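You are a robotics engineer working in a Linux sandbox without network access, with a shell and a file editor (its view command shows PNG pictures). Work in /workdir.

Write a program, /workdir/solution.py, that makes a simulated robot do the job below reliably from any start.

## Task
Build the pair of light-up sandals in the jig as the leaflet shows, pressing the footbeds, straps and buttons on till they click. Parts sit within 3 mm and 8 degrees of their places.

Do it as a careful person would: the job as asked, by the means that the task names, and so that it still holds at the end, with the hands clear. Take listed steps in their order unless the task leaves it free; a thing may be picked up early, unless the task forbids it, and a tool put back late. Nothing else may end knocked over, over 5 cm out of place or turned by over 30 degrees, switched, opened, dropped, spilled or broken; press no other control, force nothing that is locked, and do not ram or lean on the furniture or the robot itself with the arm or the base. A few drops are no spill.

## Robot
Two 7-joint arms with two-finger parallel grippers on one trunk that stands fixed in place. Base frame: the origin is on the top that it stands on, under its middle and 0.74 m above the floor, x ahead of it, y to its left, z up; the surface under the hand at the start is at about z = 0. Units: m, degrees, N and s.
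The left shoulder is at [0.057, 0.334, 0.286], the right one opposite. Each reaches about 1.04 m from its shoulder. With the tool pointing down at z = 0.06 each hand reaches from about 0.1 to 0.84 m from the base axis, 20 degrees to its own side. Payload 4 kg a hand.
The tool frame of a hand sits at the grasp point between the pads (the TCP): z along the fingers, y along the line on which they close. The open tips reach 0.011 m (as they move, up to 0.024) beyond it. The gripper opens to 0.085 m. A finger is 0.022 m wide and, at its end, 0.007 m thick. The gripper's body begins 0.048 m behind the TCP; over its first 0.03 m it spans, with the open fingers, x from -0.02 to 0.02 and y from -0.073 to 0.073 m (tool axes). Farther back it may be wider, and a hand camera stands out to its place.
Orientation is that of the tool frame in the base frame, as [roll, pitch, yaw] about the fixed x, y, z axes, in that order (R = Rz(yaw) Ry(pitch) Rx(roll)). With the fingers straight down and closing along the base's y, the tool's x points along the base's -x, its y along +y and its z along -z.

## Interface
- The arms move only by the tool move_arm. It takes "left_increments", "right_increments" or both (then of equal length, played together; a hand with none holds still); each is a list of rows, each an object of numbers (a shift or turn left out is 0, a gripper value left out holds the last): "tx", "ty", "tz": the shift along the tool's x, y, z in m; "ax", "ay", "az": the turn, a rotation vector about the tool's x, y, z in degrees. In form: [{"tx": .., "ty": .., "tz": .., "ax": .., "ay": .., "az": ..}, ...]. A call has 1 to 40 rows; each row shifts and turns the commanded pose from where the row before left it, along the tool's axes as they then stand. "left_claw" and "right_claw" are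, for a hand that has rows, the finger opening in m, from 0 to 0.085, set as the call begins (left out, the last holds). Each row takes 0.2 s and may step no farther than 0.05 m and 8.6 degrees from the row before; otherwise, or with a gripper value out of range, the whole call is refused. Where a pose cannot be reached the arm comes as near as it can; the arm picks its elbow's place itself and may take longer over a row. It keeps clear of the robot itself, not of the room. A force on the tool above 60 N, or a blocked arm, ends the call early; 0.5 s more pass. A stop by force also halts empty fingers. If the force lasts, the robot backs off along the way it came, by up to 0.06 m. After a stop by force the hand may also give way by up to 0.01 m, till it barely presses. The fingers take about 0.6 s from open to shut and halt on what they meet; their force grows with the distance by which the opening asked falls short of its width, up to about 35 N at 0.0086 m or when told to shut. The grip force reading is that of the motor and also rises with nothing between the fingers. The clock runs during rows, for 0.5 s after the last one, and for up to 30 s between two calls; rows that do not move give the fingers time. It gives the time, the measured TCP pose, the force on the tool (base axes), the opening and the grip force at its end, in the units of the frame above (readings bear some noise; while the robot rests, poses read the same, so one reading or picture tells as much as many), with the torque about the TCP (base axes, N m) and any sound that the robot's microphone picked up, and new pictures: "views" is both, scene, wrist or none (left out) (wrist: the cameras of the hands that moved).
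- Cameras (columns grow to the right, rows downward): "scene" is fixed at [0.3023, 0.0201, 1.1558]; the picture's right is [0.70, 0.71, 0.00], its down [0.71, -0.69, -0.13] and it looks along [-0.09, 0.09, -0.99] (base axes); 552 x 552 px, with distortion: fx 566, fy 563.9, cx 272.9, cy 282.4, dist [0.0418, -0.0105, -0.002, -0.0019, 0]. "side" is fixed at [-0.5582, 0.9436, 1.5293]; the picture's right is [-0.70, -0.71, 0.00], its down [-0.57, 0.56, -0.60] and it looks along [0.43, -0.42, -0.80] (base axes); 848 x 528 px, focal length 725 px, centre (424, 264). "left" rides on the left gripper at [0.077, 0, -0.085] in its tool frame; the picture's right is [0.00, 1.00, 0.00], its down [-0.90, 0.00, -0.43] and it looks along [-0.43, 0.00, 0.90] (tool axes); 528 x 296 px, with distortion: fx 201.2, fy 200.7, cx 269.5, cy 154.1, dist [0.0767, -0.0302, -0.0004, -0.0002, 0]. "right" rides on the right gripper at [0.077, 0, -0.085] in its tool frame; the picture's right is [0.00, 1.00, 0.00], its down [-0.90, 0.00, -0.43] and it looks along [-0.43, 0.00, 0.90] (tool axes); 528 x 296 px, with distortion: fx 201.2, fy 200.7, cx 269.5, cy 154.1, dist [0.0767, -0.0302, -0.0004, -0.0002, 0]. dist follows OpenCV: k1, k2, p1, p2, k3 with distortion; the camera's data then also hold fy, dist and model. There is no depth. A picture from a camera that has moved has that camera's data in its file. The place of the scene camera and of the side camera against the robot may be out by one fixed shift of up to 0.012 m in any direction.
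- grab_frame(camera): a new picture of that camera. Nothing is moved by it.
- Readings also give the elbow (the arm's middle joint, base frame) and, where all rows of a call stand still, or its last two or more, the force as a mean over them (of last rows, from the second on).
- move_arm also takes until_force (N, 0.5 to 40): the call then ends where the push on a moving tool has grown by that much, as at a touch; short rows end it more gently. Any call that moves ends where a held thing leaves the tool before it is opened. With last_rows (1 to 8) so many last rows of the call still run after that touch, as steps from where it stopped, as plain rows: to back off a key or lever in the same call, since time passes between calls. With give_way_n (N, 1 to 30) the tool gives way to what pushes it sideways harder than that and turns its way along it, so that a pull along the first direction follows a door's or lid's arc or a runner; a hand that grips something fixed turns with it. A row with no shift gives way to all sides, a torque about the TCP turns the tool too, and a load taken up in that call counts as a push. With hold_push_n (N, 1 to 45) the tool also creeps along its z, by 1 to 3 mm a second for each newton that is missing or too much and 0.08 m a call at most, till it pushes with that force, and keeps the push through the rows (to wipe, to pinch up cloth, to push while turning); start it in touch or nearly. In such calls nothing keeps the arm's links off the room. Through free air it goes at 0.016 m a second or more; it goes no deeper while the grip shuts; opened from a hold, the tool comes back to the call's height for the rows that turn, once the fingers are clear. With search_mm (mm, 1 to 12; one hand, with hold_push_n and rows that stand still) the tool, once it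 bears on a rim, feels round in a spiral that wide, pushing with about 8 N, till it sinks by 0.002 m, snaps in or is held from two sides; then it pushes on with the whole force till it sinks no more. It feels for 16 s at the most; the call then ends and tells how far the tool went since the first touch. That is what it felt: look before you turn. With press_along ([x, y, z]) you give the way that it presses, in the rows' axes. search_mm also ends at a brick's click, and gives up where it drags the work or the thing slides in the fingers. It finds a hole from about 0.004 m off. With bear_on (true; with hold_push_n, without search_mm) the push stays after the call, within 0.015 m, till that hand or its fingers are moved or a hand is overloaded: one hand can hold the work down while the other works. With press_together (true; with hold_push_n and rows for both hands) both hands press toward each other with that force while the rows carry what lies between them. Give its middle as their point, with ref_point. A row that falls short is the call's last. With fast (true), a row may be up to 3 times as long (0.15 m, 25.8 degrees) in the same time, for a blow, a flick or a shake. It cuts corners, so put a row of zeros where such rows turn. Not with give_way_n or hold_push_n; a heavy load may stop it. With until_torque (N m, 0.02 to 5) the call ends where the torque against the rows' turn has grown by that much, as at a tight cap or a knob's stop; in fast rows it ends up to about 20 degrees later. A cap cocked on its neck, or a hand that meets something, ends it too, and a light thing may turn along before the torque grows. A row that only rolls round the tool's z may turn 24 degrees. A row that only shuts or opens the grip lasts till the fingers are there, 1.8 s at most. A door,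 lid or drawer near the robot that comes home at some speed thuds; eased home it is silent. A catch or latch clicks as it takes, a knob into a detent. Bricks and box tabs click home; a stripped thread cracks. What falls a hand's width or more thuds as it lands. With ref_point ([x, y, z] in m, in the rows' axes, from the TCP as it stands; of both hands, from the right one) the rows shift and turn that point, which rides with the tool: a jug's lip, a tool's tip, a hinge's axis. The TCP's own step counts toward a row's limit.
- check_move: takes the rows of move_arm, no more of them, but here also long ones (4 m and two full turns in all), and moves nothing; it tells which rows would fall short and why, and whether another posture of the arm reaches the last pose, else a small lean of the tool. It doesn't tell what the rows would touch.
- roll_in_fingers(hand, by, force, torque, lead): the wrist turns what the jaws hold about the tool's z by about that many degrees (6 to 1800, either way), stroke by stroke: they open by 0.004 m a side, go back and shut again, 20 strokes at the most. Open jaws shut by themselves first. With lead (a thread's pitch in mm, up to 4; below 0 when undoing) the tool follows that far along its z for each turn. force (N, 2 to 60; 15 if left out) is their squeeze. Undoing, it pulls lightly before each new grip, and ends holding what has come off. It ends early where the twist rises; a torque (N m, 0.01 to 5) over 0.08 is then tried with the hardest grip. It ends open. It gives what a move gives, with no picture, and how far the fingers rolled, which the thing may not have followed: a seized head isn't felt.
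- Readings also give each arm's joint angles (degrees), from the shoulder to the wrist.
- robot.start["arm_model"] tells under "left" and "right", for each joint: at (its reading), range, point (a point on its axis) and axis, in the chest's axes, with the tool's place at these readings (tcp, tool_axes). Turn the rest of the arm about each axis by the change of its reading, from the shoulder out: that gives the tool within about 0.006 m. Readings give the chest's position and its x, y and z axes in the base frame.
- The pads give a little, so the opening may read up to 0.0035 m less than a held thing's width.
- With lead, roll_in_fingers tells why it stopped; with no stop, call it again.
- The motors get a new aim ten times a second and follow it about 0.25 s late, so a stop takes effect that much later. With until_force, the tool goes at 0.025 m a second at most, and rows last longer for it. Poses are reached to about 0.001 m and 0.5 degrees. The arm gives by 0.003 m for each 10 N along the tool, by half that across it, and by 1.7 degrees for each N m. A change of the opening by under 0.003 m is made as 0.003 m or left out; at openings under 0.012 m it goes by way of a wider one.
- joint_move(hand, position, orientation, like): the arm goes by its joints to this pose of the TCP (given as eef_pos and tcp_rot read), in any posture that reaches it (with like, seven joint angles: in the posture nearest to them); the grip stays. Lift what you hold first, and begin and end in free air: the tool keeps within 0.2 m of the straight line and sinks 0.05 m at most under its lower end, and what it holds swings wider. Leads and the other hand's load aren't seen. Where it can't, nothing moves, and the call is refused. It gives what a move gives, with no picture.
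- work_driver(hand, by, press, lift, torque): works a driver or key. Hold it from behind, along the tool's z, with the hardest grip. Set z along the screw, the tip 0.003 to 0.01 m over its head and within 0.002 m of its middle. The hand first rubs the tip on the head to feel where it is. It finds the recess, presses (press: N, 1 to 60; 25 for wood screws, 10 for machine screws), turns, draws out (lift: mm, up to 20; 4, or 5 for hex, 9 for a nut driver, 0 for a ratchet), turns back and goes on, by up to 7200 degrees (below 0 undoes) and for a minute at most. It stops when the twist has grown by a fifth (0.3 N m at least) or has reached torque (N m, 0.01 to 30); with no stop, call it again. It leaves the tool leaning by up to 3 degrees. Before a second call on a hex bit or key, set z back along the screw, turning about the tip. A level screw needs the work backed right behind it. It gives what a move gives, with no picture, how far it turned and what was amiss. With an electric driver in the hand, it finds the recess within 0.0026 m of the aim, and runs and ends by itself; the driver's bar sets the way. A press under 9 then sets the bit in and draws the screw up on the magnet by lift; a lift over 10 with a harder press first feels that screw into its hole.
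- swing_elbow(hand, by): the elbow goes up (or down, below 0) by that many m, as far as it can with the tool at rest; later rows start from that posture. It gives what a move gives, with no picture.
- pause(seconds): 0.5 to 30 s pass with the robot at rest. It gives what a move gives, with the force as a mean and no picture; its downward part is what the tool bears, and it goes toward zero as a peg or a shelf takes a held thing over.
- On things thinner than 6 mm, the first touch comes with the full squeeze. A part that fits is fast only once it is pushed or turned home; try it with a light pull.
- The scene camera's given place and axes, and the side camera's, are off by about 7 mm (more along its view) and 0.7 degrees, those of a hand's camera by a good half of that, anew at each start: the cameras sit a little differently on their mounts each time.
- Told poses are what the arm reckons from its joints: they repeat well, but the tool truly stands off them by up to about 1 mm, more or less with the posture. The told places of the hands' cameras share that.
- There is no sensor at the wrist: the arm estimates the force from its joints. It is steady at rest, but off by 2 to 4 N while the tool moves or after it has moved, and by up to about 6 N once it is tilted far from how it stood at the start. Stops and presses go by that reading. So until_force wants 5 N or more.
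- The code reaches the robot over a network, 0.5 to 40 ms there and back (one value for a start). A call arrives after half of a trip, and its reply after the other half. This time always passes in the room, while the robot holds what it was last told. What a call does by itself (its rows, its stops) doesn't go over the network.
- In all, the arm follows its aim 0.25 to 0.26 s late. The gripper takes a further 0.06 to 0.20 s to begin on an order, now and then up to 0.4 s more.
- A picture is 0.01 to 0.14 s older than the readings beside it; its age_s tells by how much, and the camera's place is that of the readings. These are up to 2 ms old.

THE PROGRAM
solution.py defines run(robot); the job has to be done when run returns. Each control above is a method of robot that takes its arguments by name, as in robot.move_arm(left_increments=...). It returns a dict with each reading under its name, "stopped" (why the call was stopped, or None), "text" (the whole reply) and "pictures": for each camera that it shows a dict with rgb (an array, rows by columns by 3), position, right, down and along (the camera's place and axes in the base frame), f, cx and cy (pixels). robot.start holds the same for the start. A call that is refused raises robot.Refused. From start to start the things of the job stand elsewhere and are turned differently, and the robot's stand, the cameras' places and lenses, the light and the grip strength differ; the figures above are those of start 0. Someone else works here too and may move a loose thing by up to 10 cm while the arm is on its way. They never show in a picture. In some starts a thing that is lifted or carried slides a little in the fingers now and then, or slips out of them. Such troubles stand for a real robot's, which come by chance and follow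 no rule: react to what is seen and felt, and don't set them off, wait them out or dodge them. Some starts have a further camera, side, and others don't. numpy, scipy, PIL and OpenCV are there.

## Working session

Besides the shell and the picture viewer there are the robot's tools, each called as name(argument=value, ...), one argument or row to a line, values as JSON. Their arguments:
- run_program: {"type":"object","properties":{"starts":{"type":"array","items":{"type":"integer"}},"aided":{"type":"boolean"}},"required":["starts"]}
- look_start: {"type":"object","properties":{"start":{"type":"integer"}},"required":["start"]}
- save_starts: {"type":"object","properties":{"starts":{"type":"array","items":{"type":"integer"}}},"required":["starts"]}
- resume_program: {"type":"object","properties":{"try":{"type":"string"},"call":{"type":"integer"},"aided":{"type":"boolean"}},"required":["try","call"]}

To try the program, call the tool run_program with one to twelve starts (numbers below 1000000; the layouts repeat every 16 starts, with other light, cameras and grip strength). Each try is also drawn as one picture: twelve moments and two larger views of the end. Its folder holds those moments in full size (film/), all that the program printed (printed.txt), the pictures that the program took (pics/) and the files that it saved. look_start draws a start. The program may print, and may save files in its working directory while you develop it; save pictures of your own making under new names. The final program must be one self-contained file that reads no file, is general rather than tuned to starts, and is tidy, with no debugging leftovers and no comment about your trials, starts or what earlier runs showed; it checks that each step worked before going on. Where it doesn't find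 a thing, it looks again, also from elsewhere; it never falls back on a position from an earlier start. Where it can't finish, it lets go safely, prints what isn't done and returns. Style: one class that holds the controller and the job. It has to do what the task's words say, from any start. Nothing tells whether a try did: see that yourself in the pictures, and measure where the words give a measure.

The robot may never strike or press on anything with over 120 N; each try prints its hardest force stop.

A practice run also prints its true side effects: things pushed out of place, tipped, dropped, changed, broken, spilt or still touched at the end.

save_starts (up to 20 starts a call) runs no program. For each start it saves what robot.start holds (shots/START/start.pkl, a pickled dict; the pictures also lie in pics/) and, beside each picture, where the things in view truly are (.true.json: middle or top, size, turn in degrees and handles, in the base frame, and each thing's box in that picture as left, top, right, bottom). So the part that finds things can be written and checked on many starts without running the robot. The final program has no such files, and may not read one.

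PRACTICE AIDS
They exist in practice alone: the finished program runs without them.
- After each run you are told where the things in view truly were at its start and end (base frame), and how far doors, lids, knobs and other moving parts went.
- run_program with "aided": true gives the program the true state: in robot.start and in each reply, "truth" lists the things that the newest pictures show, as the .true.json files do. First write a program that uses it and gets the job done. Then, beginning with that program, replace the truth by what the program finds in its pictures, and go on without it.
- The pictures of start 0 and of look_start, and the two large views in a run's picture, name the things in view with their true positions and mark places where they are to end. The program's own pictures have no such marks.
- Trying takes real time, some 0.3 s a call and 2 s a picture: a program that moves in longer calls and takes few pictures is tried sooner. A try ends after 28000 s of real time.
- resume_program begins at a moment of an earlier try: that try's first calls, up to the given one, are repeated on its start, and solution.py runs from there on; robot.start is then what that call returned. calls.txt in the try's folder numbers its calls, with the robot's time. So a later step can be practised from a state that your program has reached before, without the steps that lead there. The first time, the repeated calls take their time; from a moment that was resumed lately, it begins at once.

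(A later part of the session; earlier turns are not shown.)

run_program(
  starts=[112,113,114,115,116,117,118,119,120,121,122,123],
)

```text
start 112: the program ran to its end; ended at 1332 s after 857 calls; force stops 0; side effects: none; picture: runs/028_start112/film.png
truly, at the start (base frame, m): left outsole middle [0.219, 0.353, 0.009], turned -96.0 degrees; light module middle [0.244, 0.709, 0.004], turned -136.0 degrees; arch shank middle [0.336, 0.633, 0.004], turned -110.0 degrees; ball cushion middle [0.079, 0.432, 0.004], turned -171.0 degrees; right outsole middle [0.334, 0.018, 0.009], turned -98.0 degrees; light module middle [0.378, -0.252, 0.004], turned -174.0 degrees; arch shank middle [0.331, -0.254, 0.004], turned -91.0 degrees; ball cushion middle [0.098, -0.084, 0.004], turned 46.0 degrees; left footbed middle [0.271, -0.118, 0.005], turned -94.0 degrees; toe strap middle [0.116, 0.641, 0.025], turned -154.0 degrees; flower button middle [0.387, 0.501, 0.005], turned -124.0 degrees; instep strap middle [0.418, 0.196, 0.03], turned -137.0 degrees; round button middle [0.449, 0.099, 0.005], turned -141.0 degrees; heel strap middle [0.432, 0.434, 0.023], turned -68.0 degrees; right footbed middle [0.268, 0.486, 0.005], turned -61.0 degrees; toe strap middle [0.509, -0.094, 0.025], turned 177.0 degrees
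truly, at the end (base frame, m): left outsole middle [0.277, 0.223, 0.019], turned -90.0 degrees; light module middle [0.221, 0.223, 0.019], turned 90.0 degrees; arch shank middle [0.266, 0.223, 0.019], turned 90.0 degrees; ball cushion middle [0.318, 0.223, 0.019], turned 24.0 degrees; right outsole middle [0.277, 0.117, 0.019], turned -90.0 degrees; light module middle [0.221, 0.117, 0.019], turned -89.0 degrees; arch shank middle [0.266, 0.117, 0.019], turned -90.0 degrees; ball cushion middle [0.318, 0.117, 0.019], turned 105.0 degrees; left footbed middle [0.277, 0.223, 0.029], turned -90.0 degrees; toe strap middle [0.316, 0.223, 0.044], turned 90.0 degrees; flower button middle [0.316, 0.223, 0.069], turned -150.0 degrees; instep strap middle [0.274, 0.223, 0.049], turned -90.0 degrees; round button middle [0.274, 0.223, 0.08], turned -111.0 degrees; heel strap middle [0.211, 0.223, 0.042], turned -90.0 degrees; right footbed middle [0.277, 0.117, 0.03], turned -90.0 degrees; toe strap middle [0.316, 0.117, 0.044], turned -90.0 degrees
[565 s] ball cushion for the left sandal: the fingers didn't get hold of it
[801 s] right footbed for the right sandal: it isn't where it was
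[1332 s] both sandals are built

start 113: the program ran to its end; ended at 1374 s after 849 calls; force stops 0; side effects: none; picture: runs/028_start113/film.png
truly, at the start (base frame, m): left outsole middle [0.272, 0.24, 0.009], turned -92.0 degrees; light module middle [0.092, 0.41, 0.004], turned -144.0 degrees; arch shank middle [0.248, 0.574, 0.004], turned -110.0 degrees; ball cushion middle [0.009, 0.466, 0.004], turned -24.0 degrees; right outsole middle [0.316, -0.083, 0.009], turned -91.0 degrees; light module middle [0.266, -0.425, 0.004], turned -28.0 degrees; arch shank middle [0.168, -0.404, 0.004], turned -49.0 degrees; ball cushion middle [0.493, -0.369, 0.004], turned 133.0 degrees; left footbed middle [0.216, -0.212, 0.005], turned -123.0 degrees; toe strap middle [0.116, 0.585, 0.025], turned 108.0 degrees; flower button middle [0.195, 0.435, 0.005], turned -122.0 degrees; instep strap middle [0.417, 0.279, 0.03], turned 43.0 degrees; round button middle [0.212, 0.508, 0.005], turned -42.0 degrees; heel strap middle [0.333, 0.498, 0.023], turned -97.0 degrees; right footbed middle [0.345, 0.384, 0.005], turned -89.0 degrees; toe strap middle [0.187, -0.495, 0.025], turned -164.0 degrees
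truly, at the end (base frame, m): left outsole middle [0.277, 0.123, 0.019], turned -91.0 degrees; light module middle [0.221, 0.123, 0.019], turned 90.0 degrees; arch shank middle [0.266, 0.123, 0.019], turned 89.0 degrees; ball cushion middle [0.318, 0.123, 0.019], turned -71.0 degrees; right outsole middle [0.276, 0.017, 0.019], turned -90.0 degrees; light module middle [0.22, 0.016, 0.019], turned 91.0 degrees; ball cushion middle [0.317, 0.017, 0.019], turned -166.0 degrees; left footbed middle [0.277, 0.123, 0.029], turned -91.0 degrees; toe strap middle [0.316, 0.123, 0.044], turned -90.0 degrees; flower button middle [0.316, 0.123, 0.069], turned -150.0 degrees; instep strap middle [0.274, 0.123, 0.049], turned 90.0 degrees; round button middle [0.274, 0.123, 0.08], turned -103.0 degrees; heel strap middle [0.211, 0.124, 0.042], turned -91.0 degrees; right footbed middle [0.276, 0.017, 0.029], turned -89.0 degrees; toe strap middle [0.315, 0.017, 0.044], turned -89.0 degrees; flower button middle [0.315, 0.017, 0.069], turned 91.0 degrees
[1374 s] both sandals are built

start 114: the program ran to its end; ended at 1424 s after 893 calls; force stops 0; side effects: none; picture: runs/028_start114/film.png
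truly, at the start (base frame, m): left outsole middle [0.221, 0.24, 0.009], turned -84.0 degrees; light module middle [0.016, 0.403, 0.004], turned -157.0 degrees; arch shank middle [0.263, 0.512, 0.004], turned -122.0 degrees; ball cushion middle [0.062, 0.566, 0.004], turned 129.0 degrees; right outsole middle [0.158, -0.094, 0.009], turned -116.0 degrees; light module middle [-0.004, -0.133, 0.004], turned -159.0 degrees; arch shank middle [0.189, -0.346, 0.004], turned -57.0 degrees; ball cushion middle [-0.006, -0.215, 0.004], turned 157.0 degrees; left footbed middle [0.208, -0.242, 0.005], turned -94.0 degrees; toe strap middle [0.396, 0.301, 0.025], turned 108.0 degrees; flower button middle [0.362, 0.193, 0.005], turned -51.0 degrees; instep strap middle [0.248, 0.582, 0.03], turned 123.0 degrees; round button middle [0.261, 0.454, 0.005], turned -20.0 degrees; heel strap middle [0.366, 0.507, 0.023], turned -32.0 degrees; right footbed middle [0.216, 0.389, 0.005], turned -98.0 degrees; toe strap middle [0.35, -0.255, 0.025], turned -6.0 degrees
truly, at the end (base frame, m): left outsole middle [0.277, 0.123, 0.019], turned -90.0 degrees; light module middle [0.221, 0.124, 0.019], turned 90.0 degrees; arch shank middle [0.266, 0.124, 0.019], turned 89.0 degrees; ball cushion middle [0.318, 0.123, 0.019], turned 114.0 degrees; right outsole middle [0.276, 0.017, 0.019], turned -90.0 degrees; arch shank middle [0.266, 0.017, 0.019], turned -89.0 degrees; ball cushion middle [0.317, 0.018, 0.019], turned -173.0 degrees; left footbed middle [0.277, 0.123, 0.029], turned -91.0 degrees; toe strap middle [0.316, 0.123, 0.044], turned 90.0 degrees; flower button middle [0.316, 0.123, 0.069], turned -150.0 degrees; instep strap middle [0.274, 0.123, 0.049], turned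 90.0 degrees; round button middle [0.274, 0.123, 0.08], turned -91.0 degrees; heel strap middle [0.211, 0.124, 0.042], turned -91.0 degrees; right footbed middle [0.276, 0.017, 0.029], turned -89.0 degrees; toe strap middle [0.315, 0.018, 0.044], turned 90.0 degrees; flower button middle [0.315, 0.018, 0.069], turned -30.0 degrees
[403 s] arch shank for the right sandal: no hand can get at it
[638 s] right footbed for the right sandal: it slipped out of the fingers
[762 s] right footbed for the right sandal: it has slid in the fingers
[869 s] toe strap for the right sandal: it has slid in the fingers
[1099 s] heel strap for the left sandal: it has slid in the fingers
[1242 s] round button for the left sandal: it isn't where it was
[1424 s] both sandals are built

start 115: the program ran to its end; ended at 1395 s after 872 calls; force stops 0; side effects: none; picture: runs/028_start115/film.png
truly, at the start (base frame, m): left outsole middle [0.22, 0.098, 0.009], turned -91.0 degrees; light module middle [0.343, 0.029, 0.004], turned -167.0 degrees; arch shank middle [0.079, 0.256, 0.004], turned -124.0 degrees; ball cushion middle [0.457, 0.208, 0.004], turned -83.0 degrees; right outsole middle [0.274, -0.233, 0.009], turned -87.0 degrees; light module middle [-0.029, -0.453, 0.004], turned -149.0 degrees; arch shank middle [0.215, -0.541, 0.004], turned -110.0 degrees; ball cushion middle [0.084, -0.454, 0.004], turned -155.0 degrees; left footbed middle [0.25, -0.356, 0.005], turned -65.0 degrees; toe strap middle [0.152, 0.465, 0.025], turned -31.0 degrees; flower button middle [0.428, 0.327, 0.005], turned -178.0 degrees; instep strap middle [-0.055, 0.159, 0.03], turned 126.0 degrees; round button middle [0.235, 0.3, 0.005], turned -81.0 degrees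; heel strap middle [-0.067, 0.339, 0.023], turned -169.0 degrees; right footbed middle [0.26, 0.23, 0.005], turned -102.0 degrees; toe strap middle [0.155, -0.622, 0.025], turned 86.0 degrees
truly, at the end (base frame, m): left outsole middle [0.227, -0.027, 0.019], turned -91.0 degrees; light module middle [0.171, -0.026, 0.019], turned -91.0 degrees; ball cushion middle [0.267, -0.027, 0.019], turned -82.0 degrees; right outsole middle [0.226, -0.133, 0.019], turned -89.0 degrees; light module middle [0.17, -0.133, 0.019], turned 91.0 degrees; ball cushion middle [0.268, -0.133, 0.019], turned -168.0 degrees; left footbed middle [0.227, -0.027, 0.029], turned -91.0 degrees; toe strap middle [0.266, -0.027, 0.044], turned -91.0 degrees; flower button middle [0.266, -0.027, 0.069], turned 149.0 degrees; instep strap middle [0.224, -0.027, 0.049], turned 90.0 degrees; round button middle [0.224, -0.027, 0.08], turned -110.0 degrees; heel strap middle [0.161, -0.026, 0.042], turned -92.0 degrees; right footbed middle [0.226, -0.133, 0.029], turned -89.0 degrees; toe strap middle [0.265, -0.132, 0.044], turned 90.0 degrees; flower button middle [0.265, -0.132, 0.069], turned -151.0 degrees; instep strap middle [0.223, -0.133, 0.049], turned -90.0 degrees
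[1395 s] both sandals are built

start 116: the program ran to its end; ended at 1215 s after 796 calls; force stops 0; side effects: none; picture: runs/028_start116/film.png
truly, at the start (base frame, m): left outsole middle [0.277, 0.146, 0.009], turned -105.0 degrees; light module middle [0.233, 0.487, 0.004], turned -132.0 degrees; arch shank middle [0.166, 0.462, 0.004], turned -95.0 degrees; ball cushion middle [0.412, 0.001, 0.004], turned -57.0 degrees; right outsole middle [0.241, -0.221, 0.009], turned -95.0 degrees; light module middle [0.123, -0.419, 0.004], turned 166.0 degrees; arch shank middle [0.221, -0.426, 0.004], turned -102.0 degrees; ball cushion middle [0.345, -0.54, 0.004], turned 91.0 degrees; left footbed middle [0.296, -0.331, 0.005], turned -93.0 degrees; toe strap middle [0.24, 0.349, 0.025], turned -49.0 degrees; flower button middle [0.475, 0.289, 0.005], turned 29.0 degrees; instep strap middle [0.079, 0.248, 0.03], turned 173.0 degrees; round button middle [0.418, 0.263, 0.005], turned -20.0 degrees; heel strap middle [0.346, 0.454, 0.023], turned 127.0 degrees; right footbed middle [0.251, 0.258, 0.005], turned -90.0 degrees; toe strap middle [0.44, -0.464, 0.025], turned -35.0 degrees
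truly, at the end (base frame, m): left outsole middle [0.276, 0.023, 0.019], turned -91.0 degrees; light module middle [0.221, 0.024, 0.019], turned 90.0 degrees; arch shank middle [0.266, 0.023, 0.019], turned 89.0 degrees; right outsole middle [0.276, -0.083, 0.019], turned -90.0 degrees; light module middle [0.22, -0.083, 0.019], turned 90.0 degrees; arch shank middle [0.265, -0.083, 0.019], turned -91.0 degrees; ball cushion middle [0.317, -0.082, 0.019], turned -178.0 degrees; left footbed middle [0.276, 0.023, 0.029], turned -91.0 degrees; toe strap middle [0.315, 0.023, 0.044], turned -91.0 degrees; flower button middle [0.315, 0.023, 0.069], turned -91.0 degrees; instep strap middle [0.273, 0.023, 0.049], turned 90.0 degrees; round button middle [0.273, 0.023, 0.08], turned -21.0 degrees; heel strap middle [0.211, 0.024, 0.042], turned -91.0 degrees; right footbed middle [0.276, -0.083, 0.029], turned -90.0 degrees; toe strap middle [0.315, -0.083, 0.044], turned 90.0 degrees; flower button middle [0.315, -0.083, 0.069], turned -30.0 degrees
[230 s] light module for the left sandal: it isn't where it was
[1216 s] both sandals are built

start 117: the program ran to its end; ended at 1517 s after 941 calls; force stops 0; side effects: none; picture: runs/028_start117/film.png
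truly, at the start (base frame, m): left outsole middle [0.274, 0.087, 0.009], turned -91.0 degrees; light module middle [0.163, 0.368, 0.004], turned -150.0 degrees; arch shank middle [0.284, 0.366, 0.004], turned -107.0 degrees; ball cushion middle [0.346, 0.323, 0.004], turned -56.0 degrees; right outsole middle [0.274, -0.257, 0.009], turned -86.0 degrees; light module middle [0.323, -0.54, 0.004], turned 86.0 degrees; arch shank middle [0.176, -0.544, 0.004], turned -102.0 degrees; ball cushion middle [0.468, -0.373, 0.004], turned 174.0 degrees; left footbed middle [0.294, -0.36, 0.005], turned -91.0 degrees; toe strap middle [0.401, 0.055, 0.025], turned 68.0 degrees; flower button middle [0.293, 0.287, 0.005], turned -30.0 degrees; instep strap middle [0.082, 0.057, 0.03], turned 36.0 degrees; round button middle [0.115, -0.003, 0.005], turned -167.0 degrees; heel strap middle [0.153, 0.244, 0.023], turned 52.0 degrees; right footbed middle [0.29, 0.19, 0.005], turned -83.0 degrees; toe strap middle [0.217, -0.438, 0.025], turned -159.0 degrees
truly, at the end (base frame, m): left outsole middle [0.276, -0.027, 0.019], turned -90.0 degrees; light module middle [0.22, -0.027, 0.019], turned -90.0 degrees; arch shank middle [0.265, -0.027, 0.019], turned 90.0 degrees; ball cushion middle [0.317, -0.027, 0.019], turned -117.0 degrees; right outsole middle [0.276, -0.133, 0.019], turned -90.0 degrees; light module middle [0.22, -0.134, 0.019], turned 91.0 degrees; arch shank middle [0.266, -0.134, 0.019], turned 90.0 degrees; ball cushion middle [0.318, -0.134, 0.019], turned -157.0 degrees; left footbed middle [0.276, -0.027, 0.029], turned -90.0 degrees; toe strap middle [0.315, -0.027, 0.044], turned 90.0 degrees; flower button middle [0.315, -0.027, 0.069], turned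 -91.0 degrees; instep strap middle [0.273, -0.027, 0.049], turned 90.0 degrees; round button middle [0.273, -0.027, 0.08], turned 147.0 degrees; heel strap middle [0.21, -0.027, 0.042], turned -90.0 degrees; right footbed middle [0.276, -0.133, 0.029], turned -90.0 degrees; toe strap middle [0.315, -0.133, 0.044], turned -90.0 degrees
[624 s] left footbed for the left sandal: it slipped out of the fingers
[1324 s] flower button for the left sandal: it slipped out of the fingers
[1517 s] both sandals are built

start 118: the program ran to its end; ended at 1334 s after 831 calls; force stops 0; side effects: none; picture: runs/028_start118/film.png
truly, at the start (base frame, m): left outsole middle [0.169, 0.041, 0.009], turned -79.0 degrees; light module middle [0.365, 0.261, 0.004], turned -112.0 degrees; arch shank middle [0.274, 0.322, 0.004], turned -88.0 degrees; ball cushion middle [0.306, 0.241, 0.004], turned -173.0 degrees; right outsole middle [0.212, -0.318, 0.009], turned -86.0 degrees; light module middle [0.283, -0.663, 0.004], turned 122.0 degrees; arch shank middle [0.126, -0.544, 0.004], turned -53.0 degrees; ball cushion middle [-0.014, -0.459, 0.004], turned 115.0 degrees; left footbed middle [0.237, -0.436, 0.005], turned -86.0 degrees; toe strap middle [0.35, 0.051, 0.025], turned 133.0 degrees; flower button middle [0.123, 0.141, 0.005], turned -104.0 degrees; instep strap middle [0.395, 0.149, 0.03], turned -62.0 degrees; round button middle [0.055, 0.17, 0.005], turned -141.0 degrees; heel strap middle [0.204, 0.257, 0.023], turned 6.0 degrees; right footbed middle [0.24, 0.153, 0.005], turned -87.0 degrees; toe strap middle [0.101, -0.424, 0.025], turned -24.0 degrees
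truly, at the end (base frame, m): left outsole middle [0.275, -0.077, 0.019], turned -89.0 degrees; light module middle [0.22, -0.077, 0.019], turned -89.0 degrees; arch shank middle [0.265, -0.077, 0.019], turned -89.0 degrees; ball cushion middle [0.317, -0.077, 0.019], turned 158.0 degrees; right outsole middle [0.277, -0.184, 0.019], turned -90.0 degrees; light module middle [0.221, -0.183, 0.019], turned -90.0 degrees; arch shank middle [0.266, -0.184, 0.019], turned 91.0 degrees; ball cushion middle [0.318, -0.183, 0.019], turned -64.0 degrees; left footbed middle [0.275, -0.077, 0.029], turned -90.0 degrees; toe strap middle [0.314, -0.076, 0.044], turned 90.0 degrees; flower button middle [0.314, -0.076, 0.069], turned -150.0 degrees; instep strap middle [0.272, -0.077, 0.049], turned -89.0 degrees; round button middle [0.272, -0.077, 0.08], turned -170.0 degrees; heel strap middle [0.21, -0.077, 0.042], turned -90.0 degrees; right footbed middle [0.277, -0.184, 0.029], turned -90.0 degrees; toe strap middle [0.316, -0.183, 0.044], turned -89.0 degrees
[1334 s] both sandals are built

start 119: the program ran to its end; ended at 1418 s after 880 calls; force stops 0; side effects: none; picture: runs/028_start119/film.png
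truly, at the start (base frame, m): left outsole middle [0.258, 0.072, 0.009], turned -88.0 degrees; light module middle [0.189, 0.299, 0.004], turned -42.0 degrees; arch shank middle [0.26, 0.372, 0.004], turned -124.0 degrees; ball cushion middle [0.314, 0.294, 0.004], turned 6.0 degrees; right outsole middle [0.218, -0.277, 0.009], turned -89.0 degrees; light module middle [0.389, -0.518, 0.004], turned -107.0 degrees; arch shank middle [0.14, -0.515, 0.004], turned -111.0 degrees; ball cushion middle [0.299, -0.509, 0.004], turned -12.0 degrees; left footbed middle [0.256, -0.382, 0.005], turned -89.0 degrees; toe strap middle [0.178, 0.44, 0.025], turned -42.0 degrees; flower button middle [-0.018, 0.24, 0.005], turned -30.0 degrees; instep strap middle [0.446, 0.177, 0.03], turned -116.0 degrees; round button middle [0.283, 0.428, 0.005], turned 72.0 degrees; heel strap middle [-0.043, 0.095, 0.023], turned 180.0 degrees; right footbed middle [0.25, 0.198, 0.005], turned -99.0 degrees; toe strap middle [0.312, -0.588, 0.025], turned -166.0 degrees
truly, at the end (base frame, m): left outsole middle [0.226, -0.027, 0.019], turned -90.0 degrees; light module middle [0.17, -0.027, 0.019], turned -89.0 degrees; arch shank middle [0.215, -0.027, 0.019], turned 90.0 degrees; ball cushion middle [0.266, -0.027, 0.019], turned 7.0 degrees; right outsole middle [0.226, -0.133, 0.019], turned -90.0 degrees; light module middle [0.169, -0.132, 0.019], turned 90.0 degrees; ball cushion middle [0.266, -0.133, 0.019], turned 78.0 degrees; left footbed middle [0.226, -0.027, 0.029], turned -91.0 degrees; toe strap middle [0.265, -0.027, 0.044], turned -90.0 degrees; flower button middle [0.265, -0.027, 0.069], turned -90.0 degrees; instep strap middle [0.223, -0.027, 0.049],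 turned -90.0 degrees; round button middle [0.223, -0.027, 0.08], turned 11.0 degrees; heel strap middle [0.16, -0.027, 0.042], turned -90.0 degrees; right footbed middle [0.226, -0.133, 0.029], turned -90.0 degrees; toe strap middle [0.265, -0.133, 0.044], turned -90.0 degrees; flower button middle [0.265, -0.133, 0.069], turned 149.0 degrees
[1418 s] both sandals are built

start 120: the program ran to its end; ended at 1130 s after 734 calls; force stops 0; side effects: none; picture: runs/028_start120/film.png
truly, at the start (base frame, m): left outsole middle [0.237, 0.232, 0.009], turned -96.0 degrees; light module middle [0.377, 0.322, 0.004], turned 105.0 degrees; arch shank middle [0.319, 0.493, 0.004], turned -131.0 degrees; ball cushion middle [0.387, 0.543, 0.004], turned -122.0 degrees; right outsole middle [0.281, -0.094, 0.009], turned -86.0 degrees; light module middle [0.187, -0.3, 0.004], turned 132.0 degrees; arch shank middle [0.274, -0.35, 0.004], turned -102.0 degrees; ball cushion middle [0.339, -0.331, 0.004], turned -140.0 degrees; left footbed middle [0.294, -0.209, 0.005], turned -72.0 degrees; toe strap middle [0.146, 0.556, 0.025], turned -17.0 degrees; flower button middle [0.33, 0.446, 0.005], turned -77.0 degrees; instep strap middle [0.266, 0.603, 0.03], turned 112.0 degrees; round button middle [0.467, 0.44, 0.005], turned -59.0 degrees; heel strap middle [0.094, 0.465, 0.023], turned -106.0 degrees; right footbed middle [0.256, 0.336, 0.005], turned -96.0 degrees; toe strap middle [0.196, -0.461, 0.025], turned -45.0 degrees
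truly, at the end (base frame, m): left outsole middle [0.277, 0.123, 0.019], turned -90.0 degrees; light module middle [0.221, 0.123, 0.019], turned 90.0 degrees; arch shank middle [0.266, 0.123, 0.019], turned 90.0 degrees; ball cushion middle [0.318, 0.123, 0.019], turned 179.0 degrees; right outsole middle [0.276, 0.017, 0.019], turned -90.0 degrees; arch shank middle [0.266, 0.017, 0.019], turned -91.0 degrees; ball cushion middle [0.318, 0.017, 0.019], turned -77.0 degrees; left footbed middle [0.277, 0.123, 0.029], turned -90.0 degrees; toe strap middle [0.316, 0.123, 0.044], turned -90.0 degrees; flower button middle [0.316, 0.123, 0.069], turned -150.0 degrees; instep strap middle [0.274, 0.123, 0.049], turned 90.0 degrees; round button middle [0.274, 0.123, 0.08], turned -119.0 degrees; heel strap middle [0.211, 0.123, 0.042], turned -92.0 degrees; right footbed middle [0.276, 0.017, 0.029], turned -90.0 degrees; toe strap middle [0.315, 0.017, 0.044], turned -90.0 degrees; flower button middle [0.315, 0.017, 0.069], turned 151.0 degrees
[1130 s] both sandals are built

start 121: the program ran to its end; ended at 1684 s after 1030 calls; force stops 0; side effects: none; picture: runs/028_start121/film.png
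truly, at the start (base frame, m): left outsole middle [0.209, -0.016, 0.009], turned -100.0 degrees; light module middle [0.04, -0.102, 0.004], turned 63.0 degrees; arch shank middle [0.239, 0.262, 0.004], turned -64.0 degrees; ball cushion middle [0.372, 0.367, 0.004], turned 139.0 degrees; right outsole middle [0.271, -0.362, 0.009], turned -106.0 degrees; light module middle [0.183, -0.689, 0.004], turned 68.0 degrees; arch shank middle [0.119, -0.621, 0.004], turned -48.0 degrees; left footbed middle [0.22, -0.497, 0.005], turned -77.0 degrees; toe strap middle [0.429, 0.091, 0.025], turned 85.0 degrees; flower button middle [0.024, 0.104, 0.005], turned -36.0 degrees; instep strap middle [0.011, 0.241, 0.03], turned 75.0 degrees; round button middle [0.381, -0.01, 0.005], turned 64.0 degrees; heel strap middle [0.189, 0.353, 0.023], turned -1.0 degrees; right footbed middle [0.209, 0.119, 0.005], turned -71.0 degrees; toe strap middle [0.382, -0.621, 0.025], turned 17.0 degrees; flower button middle [0.425, -0.128, 0.005], turned -126.0 degrees
truly, at the end (base frame, m): left outsole middle [0.226, -0.127, 0.019], turned -90.0 degrees; ball cushion middle [0.267, -0.127, 0.019], turned 80.0 degrees; right outsole middle [0.226, -0.233, 0.019], turned -90.0 degrees; light module middle [0.17, -0.233, 0.019], turned -90.0 degrees; arch shank middle [0.216, -0.233, 0.019], turned 90.0 degrees; left footbed middle [0.226, -0.127, 0.029], turned -90.0 degrees; toe strap middle [0.265, -0.127, 0.044], turned 90.0 degrees; flower button middle [0.265, -0.127, 0.069], turned -90.0 degrees; instep strap middle [0.223, -0.127, 0.049], turned -90.0 degrees; round button middle [0.223, -0.127, 0.08], turned 32.0 degrees; heel strap middle [0.16, -0.127, 0.042], turned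 -91.0 degrees; right footbed middle [0.226, -0.233, 0.029], turned -90.0 degrees; toe strap middle [0.265, -0.233, 0.044], turned 90.0 degrees; flower button middle [0.265, -0.233, 0.069], turned -149.0 degrees; instep strap middle [0.223, -0.233, 0.049], turned 90.0 degrees; round button middle [0.223, -0.233, 0.08], turned 44.0 degrees
[1291 s] heel strap for the left sandal: it isn't where it was
[1684 s] both sandals are built

start 122: the program ran to its end; ended at 1153 s after 773 calls; force stops 0; side effects: none; picture: runs/028_start122/film.png
truly, at the start (base frame, m): left outsole middle [0.191, 0.047, 0.009], turned -83.0 degrees; light module middle [0.111, 0.26, 0.004], turned -69.0 degrees; arch shank middle [0.336, 0.246, 0.004], turned -125.0 degrees; ball cushion middle [0.423, 0.355, 0.004], turned -4.0 degrees; right outsole middle [0.23, -0.29, 0.009], turned -81.0 degrees; light module middle [0.124, -0.491, 0.004], turned -15.0 degrees; arch shank middle [0.215, -0.531, 0.004], turned -109.0 degrees; ball cushion middle [0.11, -0.564, 0.004], turned 177.0 degrees; left footbed middle [0.242, -0.409, 0.005], turned -110.0 degrees; toe strap middle [0.406, 0.088, 0.025], turned 125.0 degrees; flower button middle [0.35, 0.423, 0.005], turned 107.0 degrees; instep strap middle [0.319, 0.169, 0.03], turned 33.0 degrees; round button middle [0.43, -0.117, 0.005], turned -4.0 degrees; heel strap middle [0.456, 0.26, 0.023], turned 175.0 degrees; right footbed middle [0.187, 0.172, 0.005], turned -90.0 degrees; toe strap middle [0.276, -0.665, 0.025], turned 25.0 degrees
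truly, at the end (base frame, m): left outsole middle [0.275, -0.077, 0.019], turned -90.0 degrees; light module middle [0.22, -0.077, 0.019], turned 90.0 degrees; arch shank middle [0.265, -0.077, 0.019], turned -90.0 degrees; ball cushion middle [0.316, -0.078, 0.019], turned -65.0 degrees; right outsole middle [0.277, -0.183, 0.019], turned -90.0 degrees; light module middle [0.221, -0.183, 0.019], turned 91.0 degrees; arch shank middle [0.266, -0.183, 0.019], turned -90.0 degrees; ball cushion middle [0.318, -0.183, 0.019], turned -108.0 degrees; left footbed middle [0.275, -0.077, 0.029], turned -91.0 degrees; toe strap middle [0.314, -0.077, 0.044], turned 89.0 degrees; flower button middle [0.314, -0.077, 0.069], turned 30.0 degrees; instep strap middle [0.272, -0.077, 0.049], turned 90.0 degrees; round button middle [0.272, -0.077, 0.08], turned -34.0 degrees; heel strap middle [0.21, -0.077, 0.042], turned -90.0 degrees; right footbed middle [0.277, -0.183, 0.029], turned -90.0 degrees; toe strap middle [0.316, -0.183, 0.044], turned 90.0 degrees
[1153 s] both sandals are built

start 123: the program ran to its end; ended at 1335 s after 850 calls; force stops 0; side effects: none; picture: runs/028_start123/film.png
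truly, at the start (base frame, m): left outsole middle [0.304, 0.146, 0.009], turned -85.0 degrees; light module middle [0.399, 0.273, 0.004], turned 141.0 degrees; arch shank middle [0.309, 0.451, 0.004], turned -114.0 degrees; ball cushion middle [0.486, 0.164, 0.004], turned 34.0 degrees; right outsole middle [0.295, -0.229, 0.009], turned -90.0 degrees; light module middle [0.39, -0.347, 0.004], turned -37.0 degrees; arch shank middle [0.268, -0.507, 0.004], turned -102.0 degrees; ball cushion middle [0.327, -0.535, 0.004], turned 69.0 degrees; left footbed middle [0.251, -0.318, 0.005], turned -90.0 degrees; toe strap middle [0.164, 0.42, 0.025], turned 40.0 degrees; flower button middle [0.084, 0.518, 0.005], turned -28.0 degrees; instep strap middle [0.17, 0.335, 0.03], turned 171.0 degrees; round button middle [0.431, 0.397, 0.005], turned 79.0 degrees; heel strap middle [0.529, 0.452, 0.023], turned -108.0 degrees; right footbed middle [0.231, 0.26, 0.005], turned -90.0 degrees; toe strap middle [0.382, -0.423, 0.025], turned -66.0 degrees
truly, at the end (base frame, m): left outsole middle [0.276, 0.023, 0.019], turned -90.0 degrees; light module middle [0.22, 0.023, 0.019], turned 90.0 degrees; arch shank middle [0.265, 0.022, 0.019], turned 90.0 degrees; ball cushion middle [0.317, 0.023, 0.019], turned -41.0 degrees; right outsole middle [0.277, -0.083, 0.019], turned -90.0 degrees; light module middle [0.221, -0.083, 0.019], turned 90.0 degrees; arch shank middle [0.266, -0.084, 0.019], turned -91.0 degrees; ball cushion middle [0.318, -0.083, 0.019], turned 160.0 degrees; left footbed middle [0.276, 0.023, 0.029], turned -90.0 degrees; toe strap middle [0.315, 0.023, 0.044], turned 89.0 degrees; flower button middle [0.315, 0.023, 0.069], turned -150.0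 degrees; instep strap middle [0.273, 0.023, 0.049], turned 90.0 degrees; round button middle [0.273, 0.023, 0.08], turned 20.0 degrees; heel strap middle [0.211, 0.023, 0.042], turned -90.0 degrees; right footbed middle [0.277, -0.083, 0.029], turned -90.0 degrees; toe strap middle [0.316, -0.083, 0.044], turned -90.0 degrees
[1335 s] both sandals are built
```

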